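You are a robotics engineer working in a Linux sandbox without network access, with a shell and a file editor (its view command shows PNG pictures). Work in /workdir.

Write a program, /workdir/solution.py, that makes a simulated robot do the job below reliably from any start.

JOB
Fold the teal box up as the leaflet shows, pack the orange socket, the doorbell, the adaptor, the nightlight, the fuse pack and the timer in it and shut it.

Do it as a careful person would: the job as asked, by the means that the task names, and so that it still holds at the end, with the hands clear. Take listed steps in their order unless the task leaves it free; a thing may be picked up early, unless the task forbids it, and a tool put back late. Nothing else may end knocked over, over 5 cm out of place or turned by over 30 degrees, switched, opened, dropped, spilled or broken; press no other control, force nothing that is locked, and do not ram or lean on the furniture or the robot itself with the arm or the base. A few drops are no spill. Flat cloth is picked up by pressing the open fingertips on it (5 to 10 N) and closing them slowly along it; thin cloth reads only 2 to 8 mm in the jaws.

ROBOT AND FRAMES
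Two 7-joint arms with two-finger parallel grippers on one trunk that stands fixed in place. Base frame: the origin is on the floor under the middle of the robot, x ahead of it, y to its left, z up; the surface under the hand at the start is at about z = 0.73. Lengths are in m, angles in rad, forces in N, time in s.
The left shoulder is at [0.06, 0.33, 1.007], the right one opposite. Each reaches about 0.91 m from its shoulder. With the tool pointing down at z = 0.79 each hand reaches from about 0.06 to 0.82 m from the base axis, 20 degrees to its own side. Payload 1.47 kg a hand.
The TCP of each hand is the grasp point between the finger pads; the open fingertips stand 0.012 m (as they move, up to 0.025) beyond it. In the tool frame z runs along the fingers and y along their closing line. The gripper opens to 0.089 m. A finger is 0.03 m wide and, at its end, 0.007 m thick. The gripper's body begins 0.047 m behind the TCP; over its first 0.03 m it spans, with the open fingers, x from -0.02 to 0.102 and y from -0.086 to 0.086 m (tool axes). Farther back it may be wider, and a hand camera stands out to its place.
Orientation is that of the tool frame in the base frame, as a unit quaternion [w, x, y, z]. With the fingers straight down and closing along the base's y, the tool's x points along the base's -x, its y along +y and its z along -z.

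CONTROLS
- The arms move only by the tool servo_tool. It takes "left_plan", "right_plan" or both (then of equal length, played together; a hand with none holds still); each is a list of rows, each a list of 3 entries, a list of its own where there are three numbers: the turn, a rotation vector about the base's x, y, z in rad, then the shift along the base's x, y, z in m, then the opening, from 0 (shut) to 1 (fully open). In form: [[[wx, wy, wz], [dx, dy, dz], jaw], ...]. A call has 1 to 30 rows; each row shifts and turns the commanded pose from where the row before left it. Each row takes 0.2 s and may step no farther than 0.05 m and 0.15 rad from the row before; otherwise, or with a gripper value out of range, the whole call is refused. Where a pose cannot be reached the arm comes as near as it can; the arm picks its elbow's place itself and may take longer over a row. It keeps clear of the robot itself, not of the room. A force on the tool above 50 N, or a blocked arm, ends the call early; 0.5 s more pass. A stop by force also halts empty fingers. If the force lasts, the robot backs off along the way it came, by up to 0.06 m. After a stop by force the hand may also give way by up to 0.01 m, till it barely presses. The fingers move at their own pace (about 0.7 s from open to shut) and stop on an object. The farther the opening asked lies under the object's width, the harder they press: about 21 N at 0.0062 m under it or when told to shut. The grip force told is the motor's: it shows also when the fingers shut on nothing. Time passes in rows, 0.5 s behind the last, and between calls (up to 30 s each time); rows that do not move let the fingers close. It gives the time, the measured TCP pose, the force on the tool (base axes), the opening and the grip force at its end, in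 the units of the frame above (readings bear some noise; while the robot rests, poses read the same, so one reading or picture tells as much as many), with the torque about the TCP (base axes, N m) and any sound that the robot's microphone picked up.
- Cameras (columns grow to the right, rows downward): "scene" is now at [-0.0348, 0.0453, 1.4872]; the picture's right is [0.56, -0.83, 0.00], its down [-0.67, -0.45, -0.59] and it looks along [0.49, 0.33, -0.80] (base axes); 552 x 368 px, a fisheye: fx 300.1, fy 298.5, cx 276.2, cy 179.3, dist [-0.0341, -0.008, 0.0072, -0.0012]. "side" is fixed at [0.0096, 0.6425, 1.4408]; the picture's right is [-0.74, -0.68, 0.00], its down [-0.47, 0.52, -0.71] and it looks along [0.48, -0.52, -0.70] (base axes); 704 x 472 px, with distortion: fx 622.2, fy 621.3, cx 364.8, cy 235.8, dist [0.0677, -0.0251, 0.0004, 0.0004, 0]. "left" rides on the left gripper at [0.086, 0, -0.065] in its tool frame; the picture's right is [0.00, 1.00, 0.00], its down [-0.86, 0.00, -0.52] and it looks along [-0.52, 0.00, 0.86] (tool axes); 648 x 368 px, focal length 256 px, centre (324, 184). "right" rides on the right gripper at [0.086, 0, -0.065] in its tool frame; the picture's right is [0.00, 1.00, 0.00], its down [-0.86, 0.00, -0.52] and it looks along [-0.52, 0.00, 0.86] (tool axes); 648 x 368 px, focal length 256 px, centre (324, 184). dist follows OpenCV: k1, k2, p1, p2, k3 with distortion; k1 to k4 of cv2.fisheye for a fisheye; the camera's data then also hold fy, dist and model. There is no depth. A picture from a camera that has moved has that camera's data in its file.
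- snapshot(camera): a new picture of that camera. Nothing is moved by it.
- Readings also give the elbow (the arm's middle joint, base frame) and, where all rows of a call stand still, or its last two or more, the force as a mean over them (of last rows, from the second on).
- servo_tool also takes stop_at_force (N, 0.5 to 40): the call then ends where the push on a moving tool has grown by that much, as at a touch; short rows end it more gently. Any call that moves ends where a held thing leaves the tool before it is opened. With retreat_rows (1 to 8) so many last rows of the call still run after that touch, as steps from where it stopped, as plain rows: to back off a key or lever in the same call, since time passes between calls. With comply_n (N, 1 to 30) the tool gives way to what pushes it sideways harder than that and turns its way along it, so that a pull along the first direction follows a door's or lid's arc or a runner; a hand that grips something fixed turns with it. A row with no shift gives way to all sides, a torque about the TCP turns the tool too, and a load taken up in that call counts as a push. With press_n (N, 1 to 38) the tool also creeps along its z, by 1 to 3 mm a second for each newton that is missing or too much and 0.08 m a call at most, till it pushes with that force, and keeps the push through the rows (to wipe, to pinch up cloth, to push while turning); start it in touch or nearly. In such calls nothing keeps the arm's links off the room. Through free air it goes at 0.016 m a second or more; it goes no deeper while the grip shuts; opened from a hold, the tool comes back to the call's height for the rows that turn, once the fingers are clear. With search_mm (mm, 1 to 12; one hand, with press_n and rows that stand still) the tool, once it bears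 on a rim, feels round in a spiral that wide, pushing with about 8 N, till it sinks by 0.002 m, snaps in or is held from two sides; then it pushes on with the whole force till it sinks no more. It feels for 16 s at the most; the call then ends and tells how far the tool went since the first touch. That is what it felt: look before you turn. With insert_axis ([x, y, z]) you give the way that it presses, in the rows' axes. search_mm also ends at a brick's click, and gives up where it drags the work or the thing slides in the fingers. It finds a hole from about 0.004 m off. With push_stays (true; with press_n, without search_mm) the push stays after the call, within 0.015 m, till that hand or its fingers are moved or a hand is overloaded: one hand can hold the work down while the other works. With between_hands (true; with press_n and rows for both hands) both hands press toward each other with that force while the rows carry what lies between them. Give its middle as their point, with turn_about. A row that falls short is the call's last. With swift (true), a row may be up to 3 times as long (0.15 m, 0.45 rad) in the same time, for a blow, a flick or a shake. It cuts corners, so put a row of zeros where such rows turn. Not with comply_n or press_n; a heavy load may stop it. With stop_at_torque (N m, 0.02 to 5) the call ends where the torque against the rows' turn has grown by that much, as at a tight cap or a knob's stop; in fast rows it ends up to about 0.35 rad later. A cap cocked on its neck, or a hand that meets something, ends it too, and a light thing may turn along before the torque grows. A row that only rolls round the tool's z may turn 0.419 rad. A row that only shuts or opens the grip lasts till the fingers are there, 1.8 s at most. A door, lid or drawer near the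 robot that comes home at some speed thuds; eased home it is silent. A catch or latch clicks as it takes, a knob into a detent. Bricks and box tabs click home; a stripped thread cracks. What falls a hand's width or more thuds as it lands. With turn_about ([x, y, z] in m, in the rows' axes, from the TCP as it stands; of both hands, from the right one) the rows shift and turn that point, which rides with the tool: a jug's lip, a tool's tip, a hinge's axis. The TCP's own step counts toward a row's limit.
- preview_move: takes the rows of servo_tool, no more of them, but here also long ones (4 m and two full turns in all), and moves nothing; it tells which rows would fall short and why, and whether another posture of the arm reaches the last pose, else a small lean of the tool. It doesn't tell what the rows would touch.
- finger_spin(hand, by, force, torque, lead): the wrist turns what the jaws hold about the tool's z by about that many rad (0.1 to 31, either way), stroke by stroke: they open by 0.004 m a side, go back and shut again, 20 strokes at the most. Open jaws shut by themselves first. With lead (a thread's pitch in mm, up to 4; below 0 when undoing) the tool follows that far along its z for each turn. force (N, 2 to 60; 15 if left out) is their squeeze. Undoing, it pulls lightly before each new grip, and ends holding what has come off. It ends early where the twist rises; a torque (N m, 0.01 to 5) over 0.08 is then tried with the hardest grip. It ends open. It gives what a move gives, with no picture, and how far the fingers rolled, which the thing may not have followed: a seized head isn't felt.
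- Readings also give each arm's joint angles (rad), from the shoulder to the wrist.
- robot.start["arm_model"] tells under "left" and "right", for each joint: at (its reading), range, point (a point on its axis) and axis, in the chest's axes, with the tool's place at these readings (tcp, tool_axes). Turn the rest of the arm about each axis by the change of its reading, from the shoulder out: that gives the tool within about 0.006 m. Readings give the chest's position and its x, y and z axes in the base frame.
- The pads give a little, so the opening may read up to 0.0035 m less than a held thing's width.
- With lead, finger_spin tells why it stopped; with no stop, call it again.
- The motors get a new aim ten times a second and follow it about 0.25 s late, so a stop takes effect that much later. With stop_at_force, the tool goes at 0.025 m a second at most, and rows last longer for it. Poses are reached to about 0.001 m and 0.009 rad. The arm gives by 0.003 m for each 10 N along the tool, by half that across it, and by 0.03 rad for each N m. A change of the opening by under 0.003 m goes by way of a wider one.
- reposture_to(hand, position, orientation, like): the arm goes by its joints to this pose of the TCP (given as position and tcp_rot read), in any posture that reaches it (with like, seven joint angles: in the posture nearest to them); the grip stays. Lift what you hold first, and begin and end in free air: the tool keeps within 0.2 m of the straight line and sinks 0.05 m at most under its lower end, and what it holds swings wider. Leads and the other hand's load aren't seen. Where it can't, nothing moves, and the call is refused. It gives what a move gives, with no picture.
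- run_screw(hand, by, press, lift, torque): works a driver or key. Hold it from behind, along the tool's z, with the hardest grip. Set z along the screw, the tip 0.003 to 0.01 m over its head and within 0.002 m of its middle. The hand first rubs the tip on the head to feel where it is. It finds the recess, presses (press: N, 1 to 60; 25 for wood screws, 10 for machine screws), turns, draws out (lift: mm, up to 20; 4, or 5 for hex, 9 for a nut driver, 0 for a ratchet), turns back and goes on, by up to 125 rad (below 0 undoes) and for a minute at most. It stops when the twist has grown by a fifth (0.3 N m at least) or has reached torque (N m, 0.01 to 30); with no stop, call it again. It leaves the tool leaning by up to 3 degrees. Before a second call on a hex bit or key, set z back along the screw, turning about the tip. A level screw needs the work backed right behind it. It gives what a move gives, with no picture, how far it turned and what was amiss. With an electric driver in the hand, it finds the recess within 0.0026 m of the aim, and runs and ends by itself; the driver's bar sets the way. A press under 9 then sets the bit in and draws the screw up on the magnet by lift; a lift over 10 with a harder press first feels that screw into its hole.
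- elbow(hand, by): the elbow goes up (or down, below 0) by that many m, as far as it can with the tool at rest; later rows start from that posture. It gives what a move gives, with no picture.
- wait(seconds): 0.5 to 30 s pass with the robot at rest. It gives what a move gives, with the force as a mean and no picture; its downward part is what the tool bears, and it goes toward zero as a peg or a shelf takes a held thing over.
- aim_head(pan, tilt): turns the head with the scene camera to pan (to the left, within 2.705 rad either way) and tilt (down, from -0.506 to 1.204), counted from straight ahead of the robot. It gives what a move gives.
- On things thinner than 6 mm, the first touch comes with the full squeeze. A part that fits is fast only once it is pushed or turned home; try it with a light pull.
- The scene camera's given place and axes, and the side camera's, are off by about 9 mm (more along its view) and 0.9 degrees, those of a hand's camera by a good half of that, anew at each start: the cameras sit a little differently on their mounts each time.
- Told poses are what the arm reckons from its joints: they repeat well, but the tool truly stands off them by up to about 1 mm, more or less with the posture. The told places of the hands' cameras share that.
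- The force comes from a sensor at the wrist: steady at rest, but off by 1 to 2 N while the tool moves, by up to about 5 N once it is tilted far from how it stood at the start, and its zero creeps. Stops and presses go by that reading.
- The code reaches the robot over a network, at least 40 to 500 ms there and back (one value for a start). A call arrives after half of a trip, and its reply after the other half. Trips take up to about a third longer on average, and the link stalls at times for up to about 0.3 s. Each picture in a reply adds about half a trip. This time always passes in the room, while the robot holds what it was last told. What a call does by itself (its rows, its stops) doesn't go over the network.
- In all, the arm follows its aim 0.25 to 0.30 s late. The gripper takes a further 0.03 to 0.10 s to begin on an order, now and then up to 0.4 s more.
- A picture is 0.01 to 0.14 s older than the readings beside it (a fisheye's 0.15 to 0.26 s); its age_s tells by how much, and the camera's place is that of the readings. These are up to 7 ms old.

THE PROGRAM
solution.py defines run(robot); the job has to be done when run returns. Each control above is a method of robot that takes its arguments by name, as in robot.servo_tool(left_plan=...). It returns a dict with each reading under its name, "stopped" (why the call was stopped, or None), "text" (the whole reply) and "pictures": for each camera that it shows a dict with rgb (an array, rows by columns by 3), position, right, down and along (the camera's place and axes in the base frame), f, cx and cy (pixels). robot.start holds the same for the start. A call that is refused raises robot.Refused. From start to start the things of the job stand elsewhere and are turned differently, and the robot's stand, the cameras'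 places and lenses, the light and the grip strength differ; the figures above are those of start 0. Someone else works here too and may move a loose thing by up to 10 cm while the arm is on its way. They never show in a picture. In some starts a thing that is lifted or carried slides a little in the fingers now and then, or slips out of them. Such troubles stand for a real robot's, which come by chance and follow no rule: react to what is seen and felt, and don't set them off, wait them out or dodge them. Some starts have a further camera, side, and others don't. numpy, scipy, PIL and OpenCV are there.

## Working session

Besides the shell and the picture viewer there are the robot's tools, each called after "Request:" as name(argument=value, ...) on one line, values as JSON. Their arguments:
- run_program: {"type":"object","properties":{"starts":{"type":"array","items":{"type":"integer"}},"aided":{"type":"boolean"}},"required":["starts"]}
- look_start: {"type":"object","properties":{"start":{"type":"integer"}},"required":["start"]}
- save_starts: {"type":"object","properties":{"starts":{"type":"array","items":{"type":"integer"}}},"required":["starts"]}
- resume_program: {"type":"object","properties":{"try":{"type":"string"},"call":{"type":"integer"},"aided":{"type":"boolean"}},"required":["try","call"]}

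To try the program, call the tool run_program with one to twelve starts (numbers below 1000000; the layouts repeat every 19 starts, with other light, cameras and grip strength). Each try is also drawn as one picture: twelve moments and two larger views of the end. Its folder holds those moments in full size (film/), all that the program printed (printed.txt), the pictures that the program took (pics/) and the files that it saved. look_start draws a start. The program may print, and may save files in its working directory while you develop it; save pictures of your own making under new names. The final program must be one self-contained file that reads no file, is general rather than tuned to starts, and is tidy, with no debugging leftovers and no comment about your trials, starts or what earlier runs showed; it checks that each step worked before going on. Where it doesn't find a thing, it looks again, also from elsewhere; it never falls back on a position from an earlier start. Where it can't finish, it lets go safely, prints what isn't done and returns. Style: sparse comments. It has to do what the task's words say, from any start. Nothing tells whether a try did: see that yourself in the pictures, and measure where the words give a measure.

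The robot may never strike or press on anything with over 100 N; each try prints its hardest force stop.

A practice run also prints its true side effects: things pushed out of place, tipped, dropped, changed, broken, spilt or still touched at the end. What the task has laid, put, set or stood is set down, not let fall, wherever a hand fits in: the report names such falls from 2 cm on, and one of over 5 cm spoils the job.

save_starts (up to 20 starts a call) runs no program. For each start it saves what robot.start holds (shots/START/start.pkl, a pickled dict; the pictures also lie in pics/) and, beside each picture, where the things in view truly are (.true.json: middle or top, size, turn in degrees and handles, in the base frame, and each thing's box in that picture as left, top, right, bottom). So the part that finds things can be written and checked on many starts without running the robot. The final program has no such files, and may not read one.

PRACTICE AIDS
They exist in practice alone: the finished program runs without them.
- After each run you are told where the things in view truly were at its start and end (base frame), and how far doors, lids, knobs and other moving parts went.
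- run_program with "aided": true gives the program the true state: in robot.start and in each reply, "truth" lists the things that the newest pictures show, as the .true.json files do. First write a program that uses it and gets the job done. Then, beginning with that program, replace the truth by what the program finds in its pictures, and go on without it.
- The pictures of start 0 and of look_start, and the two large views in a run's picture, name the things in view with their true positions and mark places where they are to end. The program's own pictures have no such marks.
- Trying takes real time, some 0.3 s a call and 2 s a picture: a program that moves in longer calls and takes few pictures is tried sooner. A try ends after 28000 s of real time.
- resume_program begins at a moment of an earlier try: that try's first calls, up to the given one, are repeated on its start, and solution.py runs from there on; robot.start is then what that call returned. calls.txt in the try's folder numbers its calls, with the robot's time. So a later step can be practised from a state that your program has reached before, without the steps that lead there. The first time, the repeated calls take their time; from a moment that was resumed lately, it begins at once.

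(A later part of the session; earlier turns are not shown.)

```bash
cd /workdir && sed 's/ J\[[^]]*\]//g' runs/061_start78/log.txt | awk '/^== 10/,0' | cut -c1-200; sed 's/ J\[[^]]*\]//g' runs/061_start78/log.txt | grep -E 'fold_front|fit|PRINT' | cut -c1-200
```

```text
== 10 x call 235 t 447
[237 454] experiment:1939 |l [-0.1 70.  89.7] e[-0.1 -0.5 -0.6] F[ 0.1 -0.3  0.2] g0.0
[238 455] experiment:1941 |l [-0.2 70.4 86.6] e[-0.2 -0.1  0.3] F[ 0.2 -0.5  0.2] g0.0
[239 456] experiment:1941 |l [ 0.8 70.  77.3] e[0. 0. 0.] F[ 0.3 -0.6  0.7] g0.0 || touch
[240 457] experiment:1941 |l [ -0.9  71.1 134.5] e[-0.9  0.6  0.2] F[ 0.  -0.5  0.2] g0.0
   peek press 8 [ 0.3 -0.3] -0.0 fw=90 wt=81 iw=98 lfe=90 lbe=96 rfe=90 rbe=96
    [('wall top', 81.3), ('inner wall', 97.8), ('front wall', 89.5)]
[242 459] experiment:1941 |l [-0.7 71.1 85.7] e[-0.7  0.6 -0.6] F[ 0.1 -0.5  0.4] g0.0
[243 460] experiment:1941 |l [-0.2 70.4 77. ] e[0. 0. 0.] F[0.3 0.1 1.8] g0.0 || touch
[244 462] experiment:1941 |l [ -0.5  71.3 133.4] e[-0.5  0.8 -0.9] F[ 0.  -0.5  0.2] g0.0
   peek press 15 [ 1.3 -0.3] -0.0 fw=90 wt=83 iw=96 lfe=90 lbe=96 rfe=90 rbe=96
    [('wall top', 82.9), ('inner wall', 96.2), ('front wall', 89.5)]
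[246 463] experiment:1941 |l [ 0.1 70.9 85.7] e[ 0.1  0.4 -0.6] F[-0.1 -0.4  0.1] g0.0
[247 465] experiment:1941 |l [ 0.9 69.4 76.5] e[0. 0. 0.] F[-0.4 -0.5  2.3] g0.0 || touch
[248 466] experiment:1941 |l [ -1.6  72.3 133.8] e[-1.6  1.8 -0.5] F[ 0.  -0.3  0.1] g0.0
   peek press 25 [ 3.3 -1.2] -0.0 fw=89 wt=87 iw=92 lfe=90 lbe=96 rfe=90 rbe=96
    [('wall top', 87.3), ('inner wall', 91.8), ('front wall', 89.4)]
[250 468] experiment:1941 |l [-1.6 72.3 85.5] e[-1.6  1.8 -0.8] F[ 0.1 -0.4  0.2] g0.0
[251 470] experiment:1941 |l [ 3.  69.2 76.2] e[0. 0. 0.] F[-0.5  0.7  3.1] g0.0 || touch
[252 471] experiment:1941 |l [ -0.6  70.6 133.3] e[-0.6  0.1 -1. ] F[ 0.3 -0.2  0.2] g0.0
   peek press 35 [ 6.3 -3.2] -0.0 fw=89 wt=89 iw=90 lfe=90 lbe=96 rfe=90 rbe=96
    [('wall top', 89.0), ('inner wall', 90.1), ('front wall', 89.4)]
== END 253 471.1
[227 434] fold_front:1491 |l [ 0.6 70.  46.8] e[ 0.6  0.2 -0. ] F[ 0.3 -1.3  0.2] g9.6
[228 437] fold_front:1492 |l [ 2.7 69.6 39.1] e[ 2.7 -0.2  6.3] F[-1.   0.5 10.1] g9.6 || heard: click, click
[229 438] fold_front:1493 |l [ 2.4 69.2 39.1] e[ 2.4 -0.6  6.3] F[ 0.  -0.4  0.2] g18.0
[230 440] fold_front:1494 |l [ 2.4 69.2 39.1] e[ 2.4 -0.6  6.3] F[ 0.  -0.5  0.2] g40.0 |r [ 91.1 -30.9  47.8] e[-0.4  0.3  0.1] F[-0.9  0.3  0.5] g40.0
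[231 442] fold_front:1495 |l [ 0.1 70.2 92.7] e[ 0.1  0.4 -0.1] F[ 0.  -0.7  0.1] g40.0 |r [ 91.1 -30.6 145.6] e[-0.4  0.6  0.6] F[-0.8  0.4  0.7] g40.0
   fit 235 [504.7   1.3] -1.0 sup((391), 418) 2s  err [-0.3 -0.7] 0.0 fw=92/90
```

```bash
cd /workdir && ls && wc -l dev/*.py && cat dev/mk && ls runs | tail -20
```

```text
__pycache__
dev
log.txt
pics
runs
shots
solution.py
start0
tmp
    14 dev/cam.py
   267 dev/core.py
   167 dev/dbg.py
    14 dev/e1.py
    11 dev/e2.py
     4 dev/ed.py
   416 dev/fold.py
    21 dev/ghost.py
   346 dev/items.py
    92 dev/lib0.py
   188 dev/lid.py
   139 dev/lid_old.py
    41 dev/main.py
   196 dev/s1.py
   287 dev/see.py
    23 dev/show.py
    39 dev/table.py
   141 dev/things.py
    20 dev/v.py
   224 dev/work.py
  2650 total
#!/usr/bin/env python3
"""mk [from=RUN:STEP] [until=N] [trust=0|1] [peek=0|1] [tries=N]"""
import sys,glob,base64,zlib,pickle,os
os.chdir('/workdir')
o=dict(a.split('=') for a in sys.argv[1:]); state=[]
for rk in o['from'].split(',') if 'from' in o else ():
    r,k=rk.split(':'); d=glob.glob(f'runs/{r}*')[0] if not os.path.isdir('runs/'+r) else 'runs/'+r
    raw=open(f'{d}/state{k}.pkl','rb').read(); state.append(base64.b64encode(zlib.compress(raw)).decode()); print(d,'call',pickle.loads(raw)['calls'])
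src=f"BOXDROPS={o.get('boxdrops',0)}\nTEST_TUMBLE={o.get('tumble',0)}\nDROPS={o.get('drops',0)}\n"+''.join(open(f'dev/{n}.py').read() for n in 'core see things table work items fold main dbg'.split())
src+=f"STATE={state!r}\nUNTIL={o.get('until',99)}\nTRUST={o.get('trust',0)}\nPEEK={o.get('peek',0)}\nTRIES={o.get('tries',2)}\n"
open('solution.py','w').write(src); compile(src,'solution.py','exec')
057_start17
057_start3
057_start5
057_start7
057_start9
058_start76
058_start78
058_start80
058_start81
058_start83
058_start84
058_start85
058_start86
058_start88
058_start89
058_start91
058_start93
059_start78
060_start76
061_start78
```

```bash
cd /workdir && cat dev/core.py dev/main.py
```

```text
import re
from collections import namedtuple
from contextlib import suppress
from functools import cached_property, partial
from itertools import product

import cv2
import numpy as np
from scipy.linalg import block_diag
from scipy.optimize import least_squares
from scipy.spatial import KDTree
from scipy.spatial.transform import Rotation

HANDS = ('left', 'right')
SIDE = {'left': 1, 'right': -1}
FULL_GAP = 88.8
TABLE = 0.73
CARD, UPPER_LAYER = 3, 24

Pose = namedtuple('Pose', 'p axes gap')


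class Failed(Exception):
    pass


class Slipped(Failed):
    pass


def sin(a):
    return np.sin(np.radians(a))


def cos(a):
    return np.cos(np.radians(a))


def turn(x=0., y=0., z=0.):
    return Rotation.from_rotvec(np.radians([x, y, z])).as_matrix()


def aim(az, lean_x=0., lean_y=0.):
    """Axes of a hand that points down, its camera at azimuth az, its wrist leaning along x and y."""
    return turn(-lean_y, lean_x) @ turn(z=az) @ np.diag([1., -1., -1.])


def tip_depth(gap):
    """How far the fingertips stand beyond the TCP, in mm."""
    return np.sqrt(55 ** 2 - (gap / 2 - 8.9) ** 2) - 30


class Frame:
    """A frame whose own coordinates are in mm."""

    def __init__(self, origin, axes):
        self.origin, self.axes = np.array(origin, float), axes

    @classmethod
    def on_table(cls, x, y, yaw):
        return cls((x, y, TABLE), turn(z=yaw))

    @property
    def yaw(self):
        return np.degrees(np.arctan2(self.axes[1, 0], self.axes[0, 0]))

    def point(self, p):
        return self.origin + np.asarray(p, float) @ self.axes.T / 1000

    def local(self, p):
        return (np.asarray(p) - self.origin) @ self.axes * 1000

    def sub(self, p, axes=np.eye(3)):
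        return Frame(self.point(p), self.axes @ axes)

    def carried(self, old, new):
        """This frame after it has ridden with another from `old` to `new`."""
        return new.sub(old.local(self.origin), old.axes.T @ self.axes)

    def swung(self, p, axes):
        """This frame, turned about its point p."""
        return self.sub(p, axes).sub(-np.asarray(p, float))

    def pose(self, p, axes, gap=0., at=(0, 0, 0), grip=False):
        """The pose that has the point `at` of the hand, counted from the middle of its fingertips, at p."""
        axes = self.axes @ axes
        off = np.array([at[0], at[1], at[2] + tip_depth(gap)]) / 1000
        return Pose(self.point(p) - axes @ off, axes, 0. if grip else gap)


def raised(pose, by):
    return pose._replace(p=pose.p + (0, 0, by / 1000))


def drawn_back(pose, by):
    return pose._replace(p=pose.p - pose.axes[:, 2] * by / 1000)


def wrist_of(hand, pose):
    """The wrist's place, counted from the shoulder."""
    return pose.p - 0.247 * pose.axes[:, 2] - (0.06, 0.33 * SIDE[hand], 1.007)


def within_reach(hand, pose):
    wrist = wrist_of(hand, pose)
    axial, radial = wrist @ pose.axes[:, 2], np.linalg.norm(np.cross(wrist, pose.axes[:, 2]))
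    twist = angles_of(hand, pose)[0] - np.degrees(np.arctan2(wrist[1], wrist[0]))
    return np.hypot(axial, radial - 0.076) < 0.63 and np.linalg.norm(wrist) > 0.24 and abs(twist) < 150


def clearance(pose, points):
    """Roughly how far the nearest of the points is from the hand, in mm."""
    x, y, z = Frame(pose.p, pose.axes).local(points).T
    behind = tip_depth(pose.gap) - z
    finger = pose.gap / 2 + 7 + 0.44 * np.maximum(behind, 0)
    parts = ((0, 16, finger, 0, 71), (0, 30, 60 + pose.gap / 3, 66, 130), (55, 52, 40, 68, 120), (0, 50, 50, 120, 320))
    return min(np.maximum.reduce([abs(x - middle) - deep, abs(y) - wide, start - behind, behind - end]).min()
               for middle, deep, wide, start, end in parts)


def angles_of(hand, pose, twist=0.):
    """Inverse of aim, with the azimuth on the turn that is nearest to this twist of the wrist."""
    up = -pose.axes[:, 2]
    flat = np.hypot(up[0], up[1])
    lean = up[:2] / max(flat, 1e-9) * np.degrees(np.arctan2(flat, up[2]))
    x = turn(-lean[1], lean[0]).T @ pose.axes[:, 0]
    wrist = wrist_of(hand, pose)
    middle = np.degrees(np.arctan2(wrist[1], wrist[0])) + twist
    az = (np.degrees(np.arctan2(x[1], x[0])) - middle + 180) % 360 - 180 + middle
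    return np.array([az, *lean])


class Arms:
    def __init__(self, robot):
        self.robot, self.state, self.clicks = robot, robot.start, 0
        self.at, self.held = {}, {}
        for hand in HANDS:
            self.at[hand] = self.measured(hand)

    def call(self, control, **arguments):
        try:
            reply = getattr(self.robot, control)(**arguments)
        except self.robot.Refused as refusal:
            raise Failed(f'a call was refused: {refusal}') from None
        self.clicks += ' '.join(re.findall(r'heard: (.*)', reply['text'])).count('click')
        if control != 'snapshot':
            self.state = reply
        return reply

    def measured(self, hand):
        w, x, y, z = self.state[hand + '_tcp_rot']
        gap = self.at[hand].gap if hand in self.at else min(self.gap(hand), FULL_GAP)
        return Pose(np.array(self.state[hand + '_position']), Rotation.from_quat([x, y, z, w]).as_matrix(), gap)

    def gap(self, hand):
        return self.state[hand + '_finger_gap'] * 1000

    def force(self, hand):
        return np.array(self.state[hand + '_ft_force'])

    def shifted(self, hand, by=(0, 0, 0), gap=None):
        now = self.at[hand]
        return Pose(now.p + np.asarray(by) / 1000, now.axes, now.gap if gap is None else gap)

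    def spread(self, ways, step):
        """The poses of each row. Ways of equal length keep in step."""
        legs = {}
        for hand, way in ways.items():
            way = [way] if isinstance(way, Pose) else list(way)
            ends = [self.at[hand]] + way
            twist = SIDE[hand] * np.degrees(self.state[hand + '_joint angles'][6]) / 2
            turns = [angles_of(hand, self.at[hand], twist)] + [angles_of(hand, pose) for pose in way]
            legs[hand] = [(a.p, b.p, s, t, b.gap) for a, b, s, t in zip(ends, ends[1:], turns, turns[1:])]
        counts = {hand: [int(np.ceil(max(1, np.linalg.norm(q - p) * 1000 / step,
                                         (abs(t[0] - s[0]) + np.linalg.norm((t - s)[1:])) / 8.1) - 1e-6))
                         for p, q, s, t, _ in leg] for hand, leg in legs.items()}
        if len({len(c) for c in counts.values()}) == 1:
            counts = dict.fromkeys(counts, np.max(list(counts.values()), axis=0))
        return {hand: [Pose(p + (q - p) * k / n, aim(*(s + (t - s) * k / n)), gap)
                       for (p, q, s, t, gap), n in zip(leg, counts[hand]) for k in range(1, n + 1)]
                for hand, leg in legs.items()}

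    def rows(self, hand, poses):
        return [[Rotation.from_matrix(b.axes @ a.axes.T).as_rotvec().tolist(), (b.p - a.p).tolist(),
                 float(np.clip(b.gap / FULL_GAP, 0, 1))] for a, b in zip([self.at[hand]] + poses, poses)]

    def raise_elbow(self, hand):
        """Rolling a hand drags its elbow aside, till in the end a joint runs out."""
        _, pitch, swivel = np.degrees(self.state[hand + '_joint angles'][:3])
        if abs(swivel) > 20 and abs(pitch) > 8:
            self.call('elbow', hand=hand, by=0.3)

    def swing(self, hand, pose, like):
        """Goes by the joints to a posture like this one, on ways where rows would flip the wrist over."""
        turned = np.roll(Rotation.from_matrix(pose.axes).as_quat(), 1)
        with suppress(Failed):
            self.call('reposture_to', hand=hand, position=pose.p.tolist(), orientation=turned.tolist(),
                      like=np.radians(like).tolist())
        self.at[hand] = self.measured(hand)

    def move(self, step=40., rest=1, in_air=False, **options):
        """Follows the ways given as left= and right=. Tells whether a touch ended the move."""
        ways = {hand: options.pop(hand) for hand in HANDS if hand in options}
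        todo = self.spread(ways, step)
        length = max(map(len, todo.values())) + rest
        todo = {hand: poses + poses[-1:] * (length - len(poses)) for hand, poses in todo.items()}
        hitches, count = 0, 15 if in_air else 30
        while any(todo.values()):
            self.call('servo_tool', **{hand + '_plan': self.rows(hand, poses[:count]) for hand, poses in todo.items()},
                      **options)
            text, stopped = self.state['text'], self.state['stopped']
            row = re.search(r'stopped in row (\d+)', text)
            done = int(row.group(1)) if stopped and row else count
            for hand, poses in todo.items():
                self.at[hand] = poses[:done][-1]
                if stopped or hand + ' hand out of reach' in text:
                    self.at[hand] = self.measured(hand)
            self.mind_holds()
            if stopped and 'held thing' in text and hitches < 12:
                hitches += 1
                todo = self.spread({hand: poses[max(done - 2, 0):] or poses[-1:] for hand, poses in todo.items()}, 48)
                length = max(map(len, todo.values()))
                todo = {hand: poses + poses[-1:] * (length - len(poses)) for hand, poses in todo.items()}
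                continue
            if stopped and 'stop_at_force' in options and 'as much as was asked' in text:
                return True
            if stopped:
                raise Failed('a move was stopped: ' + str(stopped))
            for hand, poses in todo.items():
                if np.linalg.norm(self.at[hand].p - poses[:count][-1].p) > 0.004:
                    raise Failed(f'the {hand} hand cannot reach its place')
            todo = {hand: poses[count:] for hand, poses in todo.items()}
            for hand in todo if in_air else ():
                self.raise_elbow(hand)
        return False

    def grasps(self, hand, least, most):
        """Whether the shut jaws hold something of such a width. If so, notes that and where it was taken."""
        if least < self.gap(hand) < most:
            self.held[hand] = self.at[hand]._replace(gap=self.gap(hand))
        return hand in self.held

    def mind_holds(self):
        for hand, taken in list(self.held.items()):
            if self.at[hand].gap or self.gap(hand) < taken.gap / 2:
                del self.held[hand]
                if not self.at[hand].gap:
                    raise Slipped(f'the {hand} hand has lost its hold')

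    def both(self, way, **options):
        """Moves both hands; `way` gives each its way from its side, 1 for the left and -1 for the right."""
        return self.move(left=way(1), right=way(-1), **options)

    def travel(self, **ways):
        """A move through free air, after which the hands' places are reckoned anew."""
        self.move(rest=2, in_air=True, **ways)
        self.at.update({hand: self.measured(hand) for hand in ways})

    def lifted(self, hand, height):
        """The pose straight above the present one with the TCP at least that high over the table."""
        return raised(self.at[hand], max(0, height - (self.at[hand].p[2] - TABLE) * 1000))

    def jaws(self, rest=2, **gaps):
        self.move(rest=rest, **{hand: self.shifted(hand, gap=gap) for hand, gap in gaps.items()})

    def wait(self, seconds):
        self.call('wait', seconds=seconds)


STEPS = (('look over the table', Job.survey, Job.surveyed),
         ('clear a space', clear_space, space_cleared),
         ('slide the blank there', slide_blank, blank_placed),
         ('lift the side walls', lift_sides, partial(sides_stand, usual=18, least=11)),
         ('fold the side walls up', fold_sides, partial(sides_stand, usual=81, least=68)),
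         *((f'fold the {end} ear on the {side} side in', partial(fold_ear, su=su, sv=sv), partial(ear_in, su=su, sv=sv))
           for end, sv in (('front', 1), ('back', -1)) for side, su in (('far', 1), ('near', -1))),
         ('fold and lock the front wall', fold_front, front_locked),
         ('fold the back wall up', fold_back, back_up),
         ('fold the wings of the lid', fold_wings, wings_in),
         ('fold the flap', fold_flap, flap_in),
         ('turn the box', turn_box, box_turned),
         ('pack the things', pack_all, all_packed),
         ('lower the lid', lower_lid, partial(lid_beyond, least=135)),
         ('tuck the flap in', tuck_flap, partial(lid_beyond, least=174)))


def carry_out(job, name, act, check):
    for attempt in range(4):
        try:
            act(job)
        except Failed as trouble:
            print(f'Trouble while trying to {name}: {trouble}')
            job.let_go()
        if check(job):
            return
    raise Failed(f'four attempts to {name} have failed')


def run(robot):
    job = Job(robot)
    for done, step in enumerate(STEPS):
        try:
            carry_out(job, *step)
        except Failed as trouble:
            job.let_go()
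            print(f'Stopped: {trouble}. Not done: ' + ', '.join(name for name, *_ in STEPS[done:]))
            return
    print('The box is folded, packed and shut.')
```

```bash
cd /workdir && cat dev/fold.py
```

```text
HAND = {1: 'left', -1: 'right'}
SIDES, WINGS = [('side', 1), ('side', -1)], [('wing', 1), ('wing', -1)]
EARS = [('ear', su, sv) for sv in (1, -1) for su in (1, -1)]


def facing(s, outward=0, lean=30):
    """Axes of the hand on side s, leaning away from the other hand, with its camera toward it."""
    return aim(-90 * s, outward * s, lean * s)


def look_down(job, scans, *states):
    return job.look({hand: job.box.pose((0, 125 * s, 105), facing(s, lean=38), FULL_GAP) for s, hand in HAND.items()},
                    scans, SIDES + EARS, states)


def slide_blank(job):
    """Holds the blank between fingers at both its ends and slides it."""
    def stop(box, s, out, z=None):
        v = (176.5 if s > 0 else 301.6) + 16 + out
        return box.pose((0, s * v, levels[s] if z is None else z), facing(s, lean=0), 36)
    box, goal, levels = job.box, folding_place(job.table), {}
    job.travel(**{hand: [job.lifted(hand, 150), stop(box, s, -35, 130), stop(box, s, -35, 15)] for s, hand in HAND.items()})
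    for s, hand in HAND.items():
        job.move(**{hand: stop(box, s, -35, -6)}, stop_at_force=3)
        levels[s] = box.local(job.at[hand].p)[2] - tip_depth(36) - 2.6
    job.both(lambda s: [stop(box, s, -35, 12), stop(box, s, 7, 12), stop(box, s, 7), stop(box, s, -2)], step=12)
    count = int(max(np.linalg.norm(goal.origin - box.origin) / 0.01, abs(goal.yaw - box.yaw) / 2)) + 2
    way = [Frame(box.origin + k * (goal.origin - box.origin), turn(z=box.yaw + k * (goal.yaw - box.yaw)))
           for k in np.linspace(0, 1, count)]
    job.both(lambda s: [stop(frame, s, -2) for frame in way] + [stop(goal, s, 7), stop(goal, s, 7, 20)], step=20)
    job.card = Card(goal)


def stands_at(job, goal):
    return np.linalg.norm(job.box.origin - goal.origin) < 0.014 and abs(job.box.yaw - goal.yaw) < 5


def blank_placed(job):
    look_down(job, {})
    return stands_at(job, folding_place(job.table))


def lift_sides(job):
    """Squeezes the blank between two pads, which then rise with the edges of the side walls."""
    def pad(s, u, z):
        return box.pose((u * s, 0, z), facing(s, 8, 35), 44.4, at=(-15, -22.2, -1.5))

    def height(s):
        return (job.measured(HAND[s]).p[2] - pad(s, 0, 0).p[2]) * 1000

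    def squeeze():
        return (job.force('left') - job.force('right')) @ box.axes[:, 0] / 2
    box = job.box
    job.travel(**{hand: [pad(s, 147, 70), pad(s, 147, 12)] for s, hand in HAND.items()})
    for s, hand in HAND.items():
        job.move(**{hand: pad(s, 147, -8)}, stop_at_force=3)
    floor = {s: height(s) + 0.3 for s in HAND}
    job.both(lambda s: pad(s, 147, floor[s]))
    zero, u, sag, last = squeeze(), 140, {1: 0, -1: 0}, 0
    for force, z in ((0, 0), (6, 0), (10, 0), (14, 5), (19, 7), (21, 9), (20, 14), (17, 20), (13, 26), (9, 33)):
        if force:
            u -= (force - squeeze() + zero) / 1.5 + np.sqrt(48.5 ** 2 - last ** 2) - np.sqrt(48.5 ** 2 - z ** 2)
        job.both(lambda s: pad(s, max(u, 112), floor[s] + z + sag[s]), step=10, rest=0)
        last = z
        for s in HAND if force else ():
            sag[s] += 0.9 * (floor[s] + z - height(s))
    job.both(lambda s: pad(s, 147, floor[s] + 20), step=10)


def fold_sides(job):
    def pad(s, angle, out=0, up=0):
        if angle <= 90:
            u, z = 89.9 + 48.5 * cos(angle) + 1.5 * sin(angle), 48.5 * sin(angle) - 8.5
        else:
            u, z = 91.5 + 38 * cos(angle) + 1.5 * sin(angle), 1.5 + 38 * sin(angle) - 1.5 * cos(angle)
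        axes = facing(s, np.interp(angle, [0, 90, 160], [14, 10, 20]))
        return box.pose(((u + out) * s, 0, max(z, 5) + up), axes, 32, at=(-15, -16, -1.5))
    box = job.box
    job.travel(**{hand: [pad(s, 18, 10, 75), pad(s, 18, 10, 20)] for s, hand in HAND.items()})
    job.both(lambda s: [pad(s, 18, 9)] + [pad(s, angle) for angle in np.linspace(18, 140, 22)], rest=2)
    job.wait(30)
    job.both(lambda s: [pad(s, angle) for angle in range(140, 65, -8)] + [pad(s, 68, 5, 70)])


def sides_stand(job, usual, least):
    """At the near side wall the right wrist stands nearly straight and may have flipped, so it is swung back."""
    job.move(left=job.lifted('left', 130), right=job.lifted('right', 130))
    job.swing('right', job.box.pose((0, -150, 130), facing(-1, lean=38)), (15, 0, 0, 145, 60, 42, -123))
    angles = look_down(job, dict.fromkeys(SIDES, range(0, usual + 30, 5)), dict.fromkeys(SIDES, usual))
    return min(angles[name] for name in SIDES) > least


def fold_ear(job, su, sv):
    """One hand holds the side wall while the other sweeps its ear inward, beyond square."""
    def holder(u, v, z, gap=40, **how):
        return box.pose((u * su, -v * sv, z), facing(-sv), gap, **how)

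    def finger(u, v, z=28.7):
        return box.swung((u * su, v * sv, 48), turn(y=lean)).pose((u * su, v * sv, z), facing(sv))

    def sweep(angle):
        return finger(91.5 - 36 * sin(angle) + 1.5 * cos(angle) + 9 * np.tanh(4 * cos(angle)),
                      71 + 36 * cos(angle) + 1.5 * sin(angle) + 13 * np.tanh(2.5 * sin(angle)))
    box, folding, holding = job.box, HAND[sv], HAND[-sv]
    most = (150 if sv > 0 else 160) + 5 * (job.card.angles['ear', su, sv] > 45)
    lean = np.clip(200 * (0.29 - box.point((126 * su, 0, 0))[0]), 0, 12)
    job.travel(**{holding: holder(93, 40, 100), folding: finger(126, 105, 100)})
    job.move(**{holding: [holder(93, 30, 50), holder(91.5, 30, 25)], folding: [finger(126, 105, 50), finger(126, 105)]},
             step=20)
    job.move(**{holding: holder(91.5, 30, 25, 3, grip=True)}, rest=3)
    job.move(**{folding: [sweep(angle) for angle in np.linspace(0, most, 20)]}, rest=2)
    if sv < 0:
        job.wait(15)
    job.move(**{folding: [sweep(angle) for angle in range(most, 60, -12)] + [finger(60, 115, 100)]})
    job.move(**{holding: [holder(91.5, 30, 25)] * 4 + [holder(91.5, 40, 100)]})


def ear_in(job, su, sv):
    """A front ear has to stay a little short of square, a back ear a little beyond."""
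    name, (usual, least) = ('ear', su, sv), (77, 62) if sv > 0 else (96, 89)
    return look_down(job, {name: range(0, 121, 5)}, {name: usual})[name] > least


def side_grip(box, u, v, z, gap=3, **how):
    return box.pose((u, v, z), aim(-90, 0, -22), gap, **how)


def inner_tip(box, v, z, gap, lean=0, **how):
    """The left hand with the tip of the finger on the tray's side at this place."""
    return box.pose((0, v, z), aim(0, 0, lean), gap, at=(0, gap / 2, 0), **how)


def roll_front(job):
    """Raises the front wall from below, rolls it over the ears and pinches the inner wall against it."""
    def knuckle(v, z, lean=30):
        return box.pose((0, v, z), aim(0, 0, lean), at=(0, 13, -13.3))

    def behind(angle):
        lean, share = np.interp(angle, [45, 100], [30, 10]), np.interp(angle, [45, 70], [0, 1])
        edge = knuckle(74.5 + 97 * cos(angle), 1.5 + 97 * sin(angle), lean)
        face = box.pose((0, 74.5 + 80 * cos(angle) + 1.5 * sin(angle), 1.5 + 80 * sin(angle) - 1.5 * cos(angle)),
                        aim(0, 0, lean), at=(0, 7, 0.7))
        return edge._replace(p=edge.p + share * (face.p - edge.p))
    box, job.clicks = job.box, 0
    holder, tip = partial(side_grip, box), partial(inner_tip, box)
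    job.travel(right=[box.pose((60, -130, 130), aim(-90), 40), holder(93, -32, 120, 40)],
               left=[box.pose((0, 190, 130), aim(0)), knuckle(190, 80)])
    job.move(right=[holder(93, -22, 50, 40), holder(91.5, -22, 25, 40)], left=knuckle(190, 21), step=20)
    job.move(right=holder(91.5, -22, 25, grip=True), rest=3)
    if not job.grasps('right', 1.2, 6):
        raise Failed('the side wall was missed')
    job.move(right=holder(88.5, -22, 60, grip=True), step=15)
    job.move(left=behind(12), step=8)
    slid = job.move(left=[behind(angle) for angle in range(16, 45, 4)], right=holder(91.5, -22, 25, grip=True),
                    step=8, stop_at_force=9)
    job.held.clear()
    if slid:
        raise Failed('the tray has slid in the jaws')
    job.move(left=[behind(angle) for angle in range(50, 101, 5)])
    job.move(left=[tip(58, 78, 0, 8), tip(50, 72, 0, 6), tip(44, 65, 0, 3), tip(40, 58, 0), tip(39, 56, 0, -3)])
    job.move(left=[tip(39, 56, gap, -3) for gap in range(8, 57, 8)], rest=2)
    job.move(left=[tip(39, 51, 56), tip(39, 45, 56)])
    job.move(left=[tip(39, 43, 45), tip(40, 38, 41), tip(42, 32, 38)])
    job.move(left=[tip(45, 26, 35), tip(47, 20, 32), tip(48, 13, 32), tip(49, 7, 32)])
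    job.move(left=[tip(52, 7.5, 26), tip(55, 8, 21, grip=True)], rest=4)
    for k in range(1, 5):
        job.move(left=tip(55 + 2 * k, 8 + k, 21 - 2 * k, grip=True), rest=3)
    if not 6 < job.gap('left') < 12:
        raise Failed('the inner wall does not close against the front wall')


def fold_front(job):
    """Light strokes down the double wall push its tabs into their slots, where they click."""
    def astride(z, gap):
        return inner_tip(job.box, 65.3, z, 9)._replace(gap=gap)
    if job.card.angles['top'] > 45 and job.card.angles['front'] > 80:
        take_front(job)
    else:
        roll_front(job)
    for squeeze in (7.5, 7, 6):
        if job.clicks < 2:
            job.move(left=[astride(12, 18)] * 3 + [astride(22, 18), astride(22, 13), astride(22, squeeze)], step=8, rest=4)
            job.move(left=astride(8, squeeze), step=2, rest=3)
            job.jaws(left=18)
    job.jaws(left=40, right=40, rest=3)
    job.move(left=job.shifted('left', (0, 0, 60)), right=job.lifted('right', 145))


def front_locked(job):
    locked = {'front': 89.5, 'top': 82, 'inner': 97, **dict.fromkeys(SIDES + EARS[:2], 89)}
    poses = {hand: job.box.pose((0, v, 130), aim(90 * SIDE[hand]), FULL_GAP) for hand, v in zip(HANDS, (100, -130))}
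    angles = job.look(poses, {'front': range(0, 96, 5)}, SIDES + EARS[2:], (locked, {'front': 45, 'top': 60, 'inner': 50}))
    return angles['front'] > 85 and angles['top'] > 70 and job.clicks > 0


def look_at_lid(job, scans, state, v=-170):
    return job.look({'left': job.box.pose((0, 80, 160), aim(90, 0, 20), FULL_GAP),
                     'right': job.box.pose((50, v, 250), aim(0), FULL_GAP)},
                    {'back': range(0, 71, 3), **scans}, ['lid'], (state,))


def tipped(box, angle):
    return box.swung((0, 76, 0), turn(x=-angle))


def front_grip(box, gap=9, up=0, lean=0):
    """The left hand astride the front wall; it grips unless a gap is given."""
    return box.pose((lean * (1.3 + up / 52), 71.5, 16 + abs(lean) / 4 + up), aim(0, lean), gap, grip=gap == 9)


def take_front(job, lean=0):
    box = job.box
    job.travel(left=[job.lifted('left', 130), front_grip(box, 40, 100, lean), front_grip(box, 40, 45, lean)])
    job.move(left=[front_grip(box, gap, 0, lean) for gap in (40, 20, 9)], step=20, rest=3)
    if not job.grasps('left', 6, 13):
        raise Failed('the front wall was missed')


def leave_front(job, lean=0):
    job.move(left=[front_grip(job.box, 36, 0, lean)] * 4 + [front_grip(job.box, 36, 50, lean)], step=20, rest=0)


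def fold_back(job):
    """Tips the tray till a finger fits under the flap, and with it swings the lid and the back wall up."""
    def knuckle(v, z):
        return box.pose((0, v, z), aim(0, 0, -45), at=(0, -13, -13.3))

    def behind(angle):
        along, across = np.array([0, -cos(angle), sin(angle)]), np.array([0, -sin(angle), -cos(angle)])
        hinge = (0, -74, 1.5) + 1.5 * across
        edge = knuckle(*(hinge + 212 * along)[1:])
        face = box.pose(hinge + np.interp(angle, [60, 90], [195, 165]) * along, aim(0, 0, -45), at=(0, -7, 0.7))
        return edge._replace(p=edge.p + np.interp(angle, [45, 70], [0, 1]) * (face.p - edge.p))
    box = job.box
    job.travel(right=[box.pose((0, -250, 150), aim(0)), knuckle(-325, 80)])
    job.move(right=knuckle(-325, 28), step=20)
    take_front(job)
    job.move(left=[front_grip(tipped(box, angle)) for angle in (2, 4, 6, 8)])
    job.move(right=behind(7), step=12)
    job.move(left=[front_grip(tipped(box, angle)) for angle in (6, 4, 2, 0)], right=[behind(a) for a in range(10, 41, 5)])
    job.move(right=[behind(angle) for angle in range(45, 106, 5)])
    job.wait(30)
    job.move(right=[behind(angle) for angle in range(100, 39, -10)])
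    job.move(right=[knuckle(-290, 130), knuckle(-330, 200)])
    leave_front(job)


def back_up(job):
    return look_at_lid(job, {'lid': range(-4, 41, 4)}, {'back': 44, 'lid': 7})['back'] > 30


def lid_frame(box, back, lid):
    """Origin in the lid's hinge, x along it, y out of the lid's inner face, z toward the flap."""
    return box.sub((0, -74 - 49 * cos(back), 1.5 + 49 * sin(back)), turn(x=90 - lid))


def flap_frame(lid, angle):
    return lid.sub((0, 0, 138), turn(x=-angle))


def wing_frame(lid, su, angle):
    return lid.swung((87 * su, 0, 0), turn(z=su * angle))


def fold_wings(job):
    """Tips the tray till the lid stands upright, and rolls each wing inward in the jaws."""
    def held(angle, gap=3, out=0, behind=0):
        return wing_frame(lid, su, angle).pose((su * (112 + out), -behind, 96 + out / 3), aim(90 - 90 * su, 20 * su),
                                               gap, grip=gap == 3)
    box, angles = job.box, job.card.angles
    job.travel(right=box.pose((0, -330, 250), aim(0)))
    take_front(job)
    job.move(left=[front_grip(tipped(box, angle)) for angle in range(5, 41, 5)])
    for su in (su for su in (1, -1) if angles['wing', su] < 35):
        x = min(0.40 - 0.04 * su, job.table.foot(np.array([-0.15, 0.1])).min() - (0.24 if su > 0 else 0.13))
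        shown = tipped(Frame((x, -0.05, TABLE + 0.02), np.eye(3)), 40)
        lid, start = lid_frame(shown, angles['back'] + 2, angles['back'] + angles['lid'] + 2), angles['wing', su]
        job.move(left=front_grip(shown), step=15)
        job.travel(right=[held(0, 60, 0, 130), held(0, 60, 45, 80), held(start, 60, 45)])
        job.move(right=held(start, 60), step=25)
        job.move(right=[held(start, gap) for gap in (45, 30, 15, 3)], rest=3)
        job.move(right=[held(angle) for angle in np.linspace(start, 108, 17)], rest=2)
        job.move(right=[held(angle) for angle in np.linspace(108, 55, 9)])
        job.move(right=[held(55, 20)] * 3 + [held(55, 20, 45), held(0, 20, 45), held(0, 20, 45, 80), held(0, 20, 0, 130)])
    job.travel(right=box.pose((0, -310, 230), aim(0)))
    job.move(left=[front_grip(tipped(box, angle)) for angle in range(40, -1, -5)], step=15)
    leave_front(job)


def wings_in(job):
    angles = look_at_lid(job, dict.fromkeys(WINGS, range(0, 91, 6)), dict.fromkeys(WINGS, 55))
    return min(angles[name] for name in WINGS) > 35


def fold_flap(job):
    def held(angle, gap=3, out=10):
        share = angle / 115
        lid = lid_frame(box, back - 11 * share, back + job.card.angles['lid'] - 5 * share)
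        return flap_frame(lid, angle).pose((0, 0, out), aim(0), gap, grip=gap == 3)
    box, back, start = job.box, job.card.angles['back'], job.card.angles['flap']
    take_front(job, -30)
    job.travel(right=[box.pose((0, -330, 250), aim(0), 60), held(start, 60, 70)])
    job.move(right=held(start, 60), step=20)
    job.move(right=[held(start, gap) for gap in (45, 30, 15, 3)], rest=3)
    job.move(right=[held(angle) for angle in np.linspace(start, 115, 20)], rest=5)
    job.move(right=[held(angle) for angle in np.linspace(115, 60, 10)])
    job.move(right=[held(60, 40)] * 4 + [held(60, 40, 70), box.pose((0, -200, 260), aim(0), 40)], step=20)
    leave_front(job, -30)


def flap_in(job):
    return look_at_lid(job, {'flap': range(0, 91, 6)}, {'back': 39, 'flap': 60}, -260)['flap'] > 40


def turn_box(job):
    """Carries the box by its front wall to where that wall faces the robot."""
    box, goal = job.box, packing_place(job.table)
    job.travel(right=over(0.35, -0.44, 270, -90))
    take_front(job, -30)
    way = [Frame(box.origin + k * (goal.origin - box.origin) + (0, 0, 0.004), turn(z=box.yaw + k * (goal.yaw - box.yaw)))
           for k in np.linspace(0, 1, 16)]
    job.move(left=[front_grip(frame, lean=-30) for frame in way + [goal]], step=15)
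    job.settle(Card(goal, job.card.angles))
    leave_front(job, -30)


def look_across(job, scans, states=()):
    return job.look({hand: job.box.pose((170 * s, 0, 180), aim(90 - 90 * s), FULL_GAP) for s, hand in HAND.items()},
                    scans, ['back', 'lid'], states)


def box_turned(job):
    look_across(job, {})
    return stands_at(job, packing_place(job.table))


def all_packed(job):
    look_across(job, {})
    return len(job.packed) == len(THINGS)


def lower_lid(job):
    """Each hand pushes a wing beyond square and, with the lid's edge in its fork, leads it into the tray."""
    def fork(su, lid_angle, wing=99, off=0, up=0):
        lid = lid_frame(box, min(89, back + (lid_angle - first) * 0.8), lid_angle)
        axes = aim(90 - su * np.interp(lid_angle, [51, 110], [125, 120]), 18 * su,
                   np.interp(lid_angle, [51, 110, 160], [-23, 0, 8]))
        gap = np.interp(lid_angle, [51, 65, 80, 125, 145, 162], [39, 32, 30, 31, 38, 40])
        gap += np.interp(lid_angle - first, [0, 14], [12, 0]) + off / 2
        p = wing_frame(lid, su, wing).point((su * (87 + np.interp(lid_angle, [145, 162], [24, 14])), -1.5, 100))
        return box.pose(box.local(p) + (su * off, 0, up), axes, gap, at=(-16, -su * gap / 2, 0))
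    if job.box.origin[0] < packing_place(job.table).origin[0] - 0.03:
        turn_box(job)
        look_across(job, {})
    box, back = job.box, job.card.angles['back']
    first = back + job.card.angles['lid']
    job.travel(**{hand: [fork(s, first, 55, 40, 110), fork(s, first, 55, 40)] for s, hand in HAND.items()})
    job.both(lambda s: [fork(s, first, wing) for wing in np.linspace(55, 99, 8)], step=8, rest=2)
    job.both(lambda s: [fork(s, angle) for angle in np.linspace(first, 126, 21)[1:]], rest=2)
    if job.both(lambda s: [fork(s, angle) for angle in range(129, 163, 3)], stop_at_force=8):
        job.both(lambda s: [fork(s, angle) for angle in range(130, 79, -5)] + [fork(s, 80, 55), fork(s, 80, 55, 40)], step=15)
        raise Failed('a wing does not go into the tray')
    job.wait(20)
    job.both(lambda s: [fork(s, 162, off=6, up=up) for up in (0, 8, 16)] + [fork(s, 162, off=30, up=70)], step=8)


def lid_turn(job):
    """How far the lid has come round from lying flat; at 180 degrees it is shut."""
    return job.card.angles['back'] + job.card.angles['lid']


def lid_beyond(job, least):
    states = [{'back': back, 'lid': lid, 'flap': flap, **dict.fromkeys(WINGS, wing)}
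              for back, lid, flap, wing in ((45, 20, 61, 56), (90, 63, 61, 88), (88, 91, 88, 88))]
    look_across(job, {'lid': range(0, 96, 5)}, states)
    return lid_turn(job) > least


def tuck_flap(job):
    """The right hand holds the lid ajar and backs the box, the left bends the flap in and presses the lid down."""
    def brace(ajar, off=0):
        top, foot = box.local(lid_frame(box, 90, 180 - ajar).point((0, -1.5, 68))), np.array([0, -75.5 - off, 28])
        d = top - foot
        return box.pose((top + foot) / 2, aim(180, 0, -np.degrees(np.arctan2(d[2], d[1]))), min(np.linalg.norm(d), FULL_GAP))

    def tuck(ajar, angle, off=0):
        flap = flap_frame(lid_frame(box, 90, 180 - ajar), angle)
        axes = aim(90, 20, np.interp(angle, [60, 100], [35, 18]))
        return box.pose(box.local(flap.point((0, -1.5 - off, 19))), axes, at=(-16, 0, 0))

    def top(z, u=0):
        return box.pose((u, 48, z), aim(90))
    if lid_turn(job) < 135:
        lower_lid(job)
        if not lid_beyond(job, 135):
            raise Failed('the lid does not stay down')
    box, ajar = job.box, np.clip(182 - lid_turn(job), 14, 22)
    if lid_turn(job) < 170:
        above = brace(30, 6)
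        job.travel(left=box.pose((40, 110, 190), aim(90, 20, 30)),
                   right=[above._replace(p=above.p + (0, -0.05, 0.13)), raised(above, 50)])
        job.swing('left', job.at['left'], (112, -50, -57, 160, -73, 54, -57))
        job.move(right=[above, brace(ajar + 5, 3), brace(ajar + 2), brace(ajar)], step=8)
        job.move(left=[tuck(ajar, 60, 25)] + [tuck(ajar, angle) for angle in range(60, 133, 4)], step=15, rest=3)
        lower = np.linspace(ajar, 14, 5)[1:]
        job.move(left=[tuck(angle, 132) for angle in lower], right=[brace(angle) for angle in lower], rest=2)
        away = tuck(14, 112)._replace(p=tuck(14, 112).p + box.axes @ (0, 0.025, 0.008))
        job.move(left=[tuck(14, angle) for angle in range(120, 87, -8)] + [away, raised(away, 50)], step=10)
    job.move(left=[top(130), top(98)])
    if job.move(left=top(52), stop_at_force=10) and box.local(job.at['left'].p)[2] - tip_depth(0) > 60:
        raise Failed('the flap does not go in')
    job.wait(30)
    job.move(left=[top(57), top(120), top(140, 130)], step=12,
             right=[job.shifted('right', box.axes @ by) for by in ((0, -12, 12), (0, -30, 100), (-130, -30, 120))])
```

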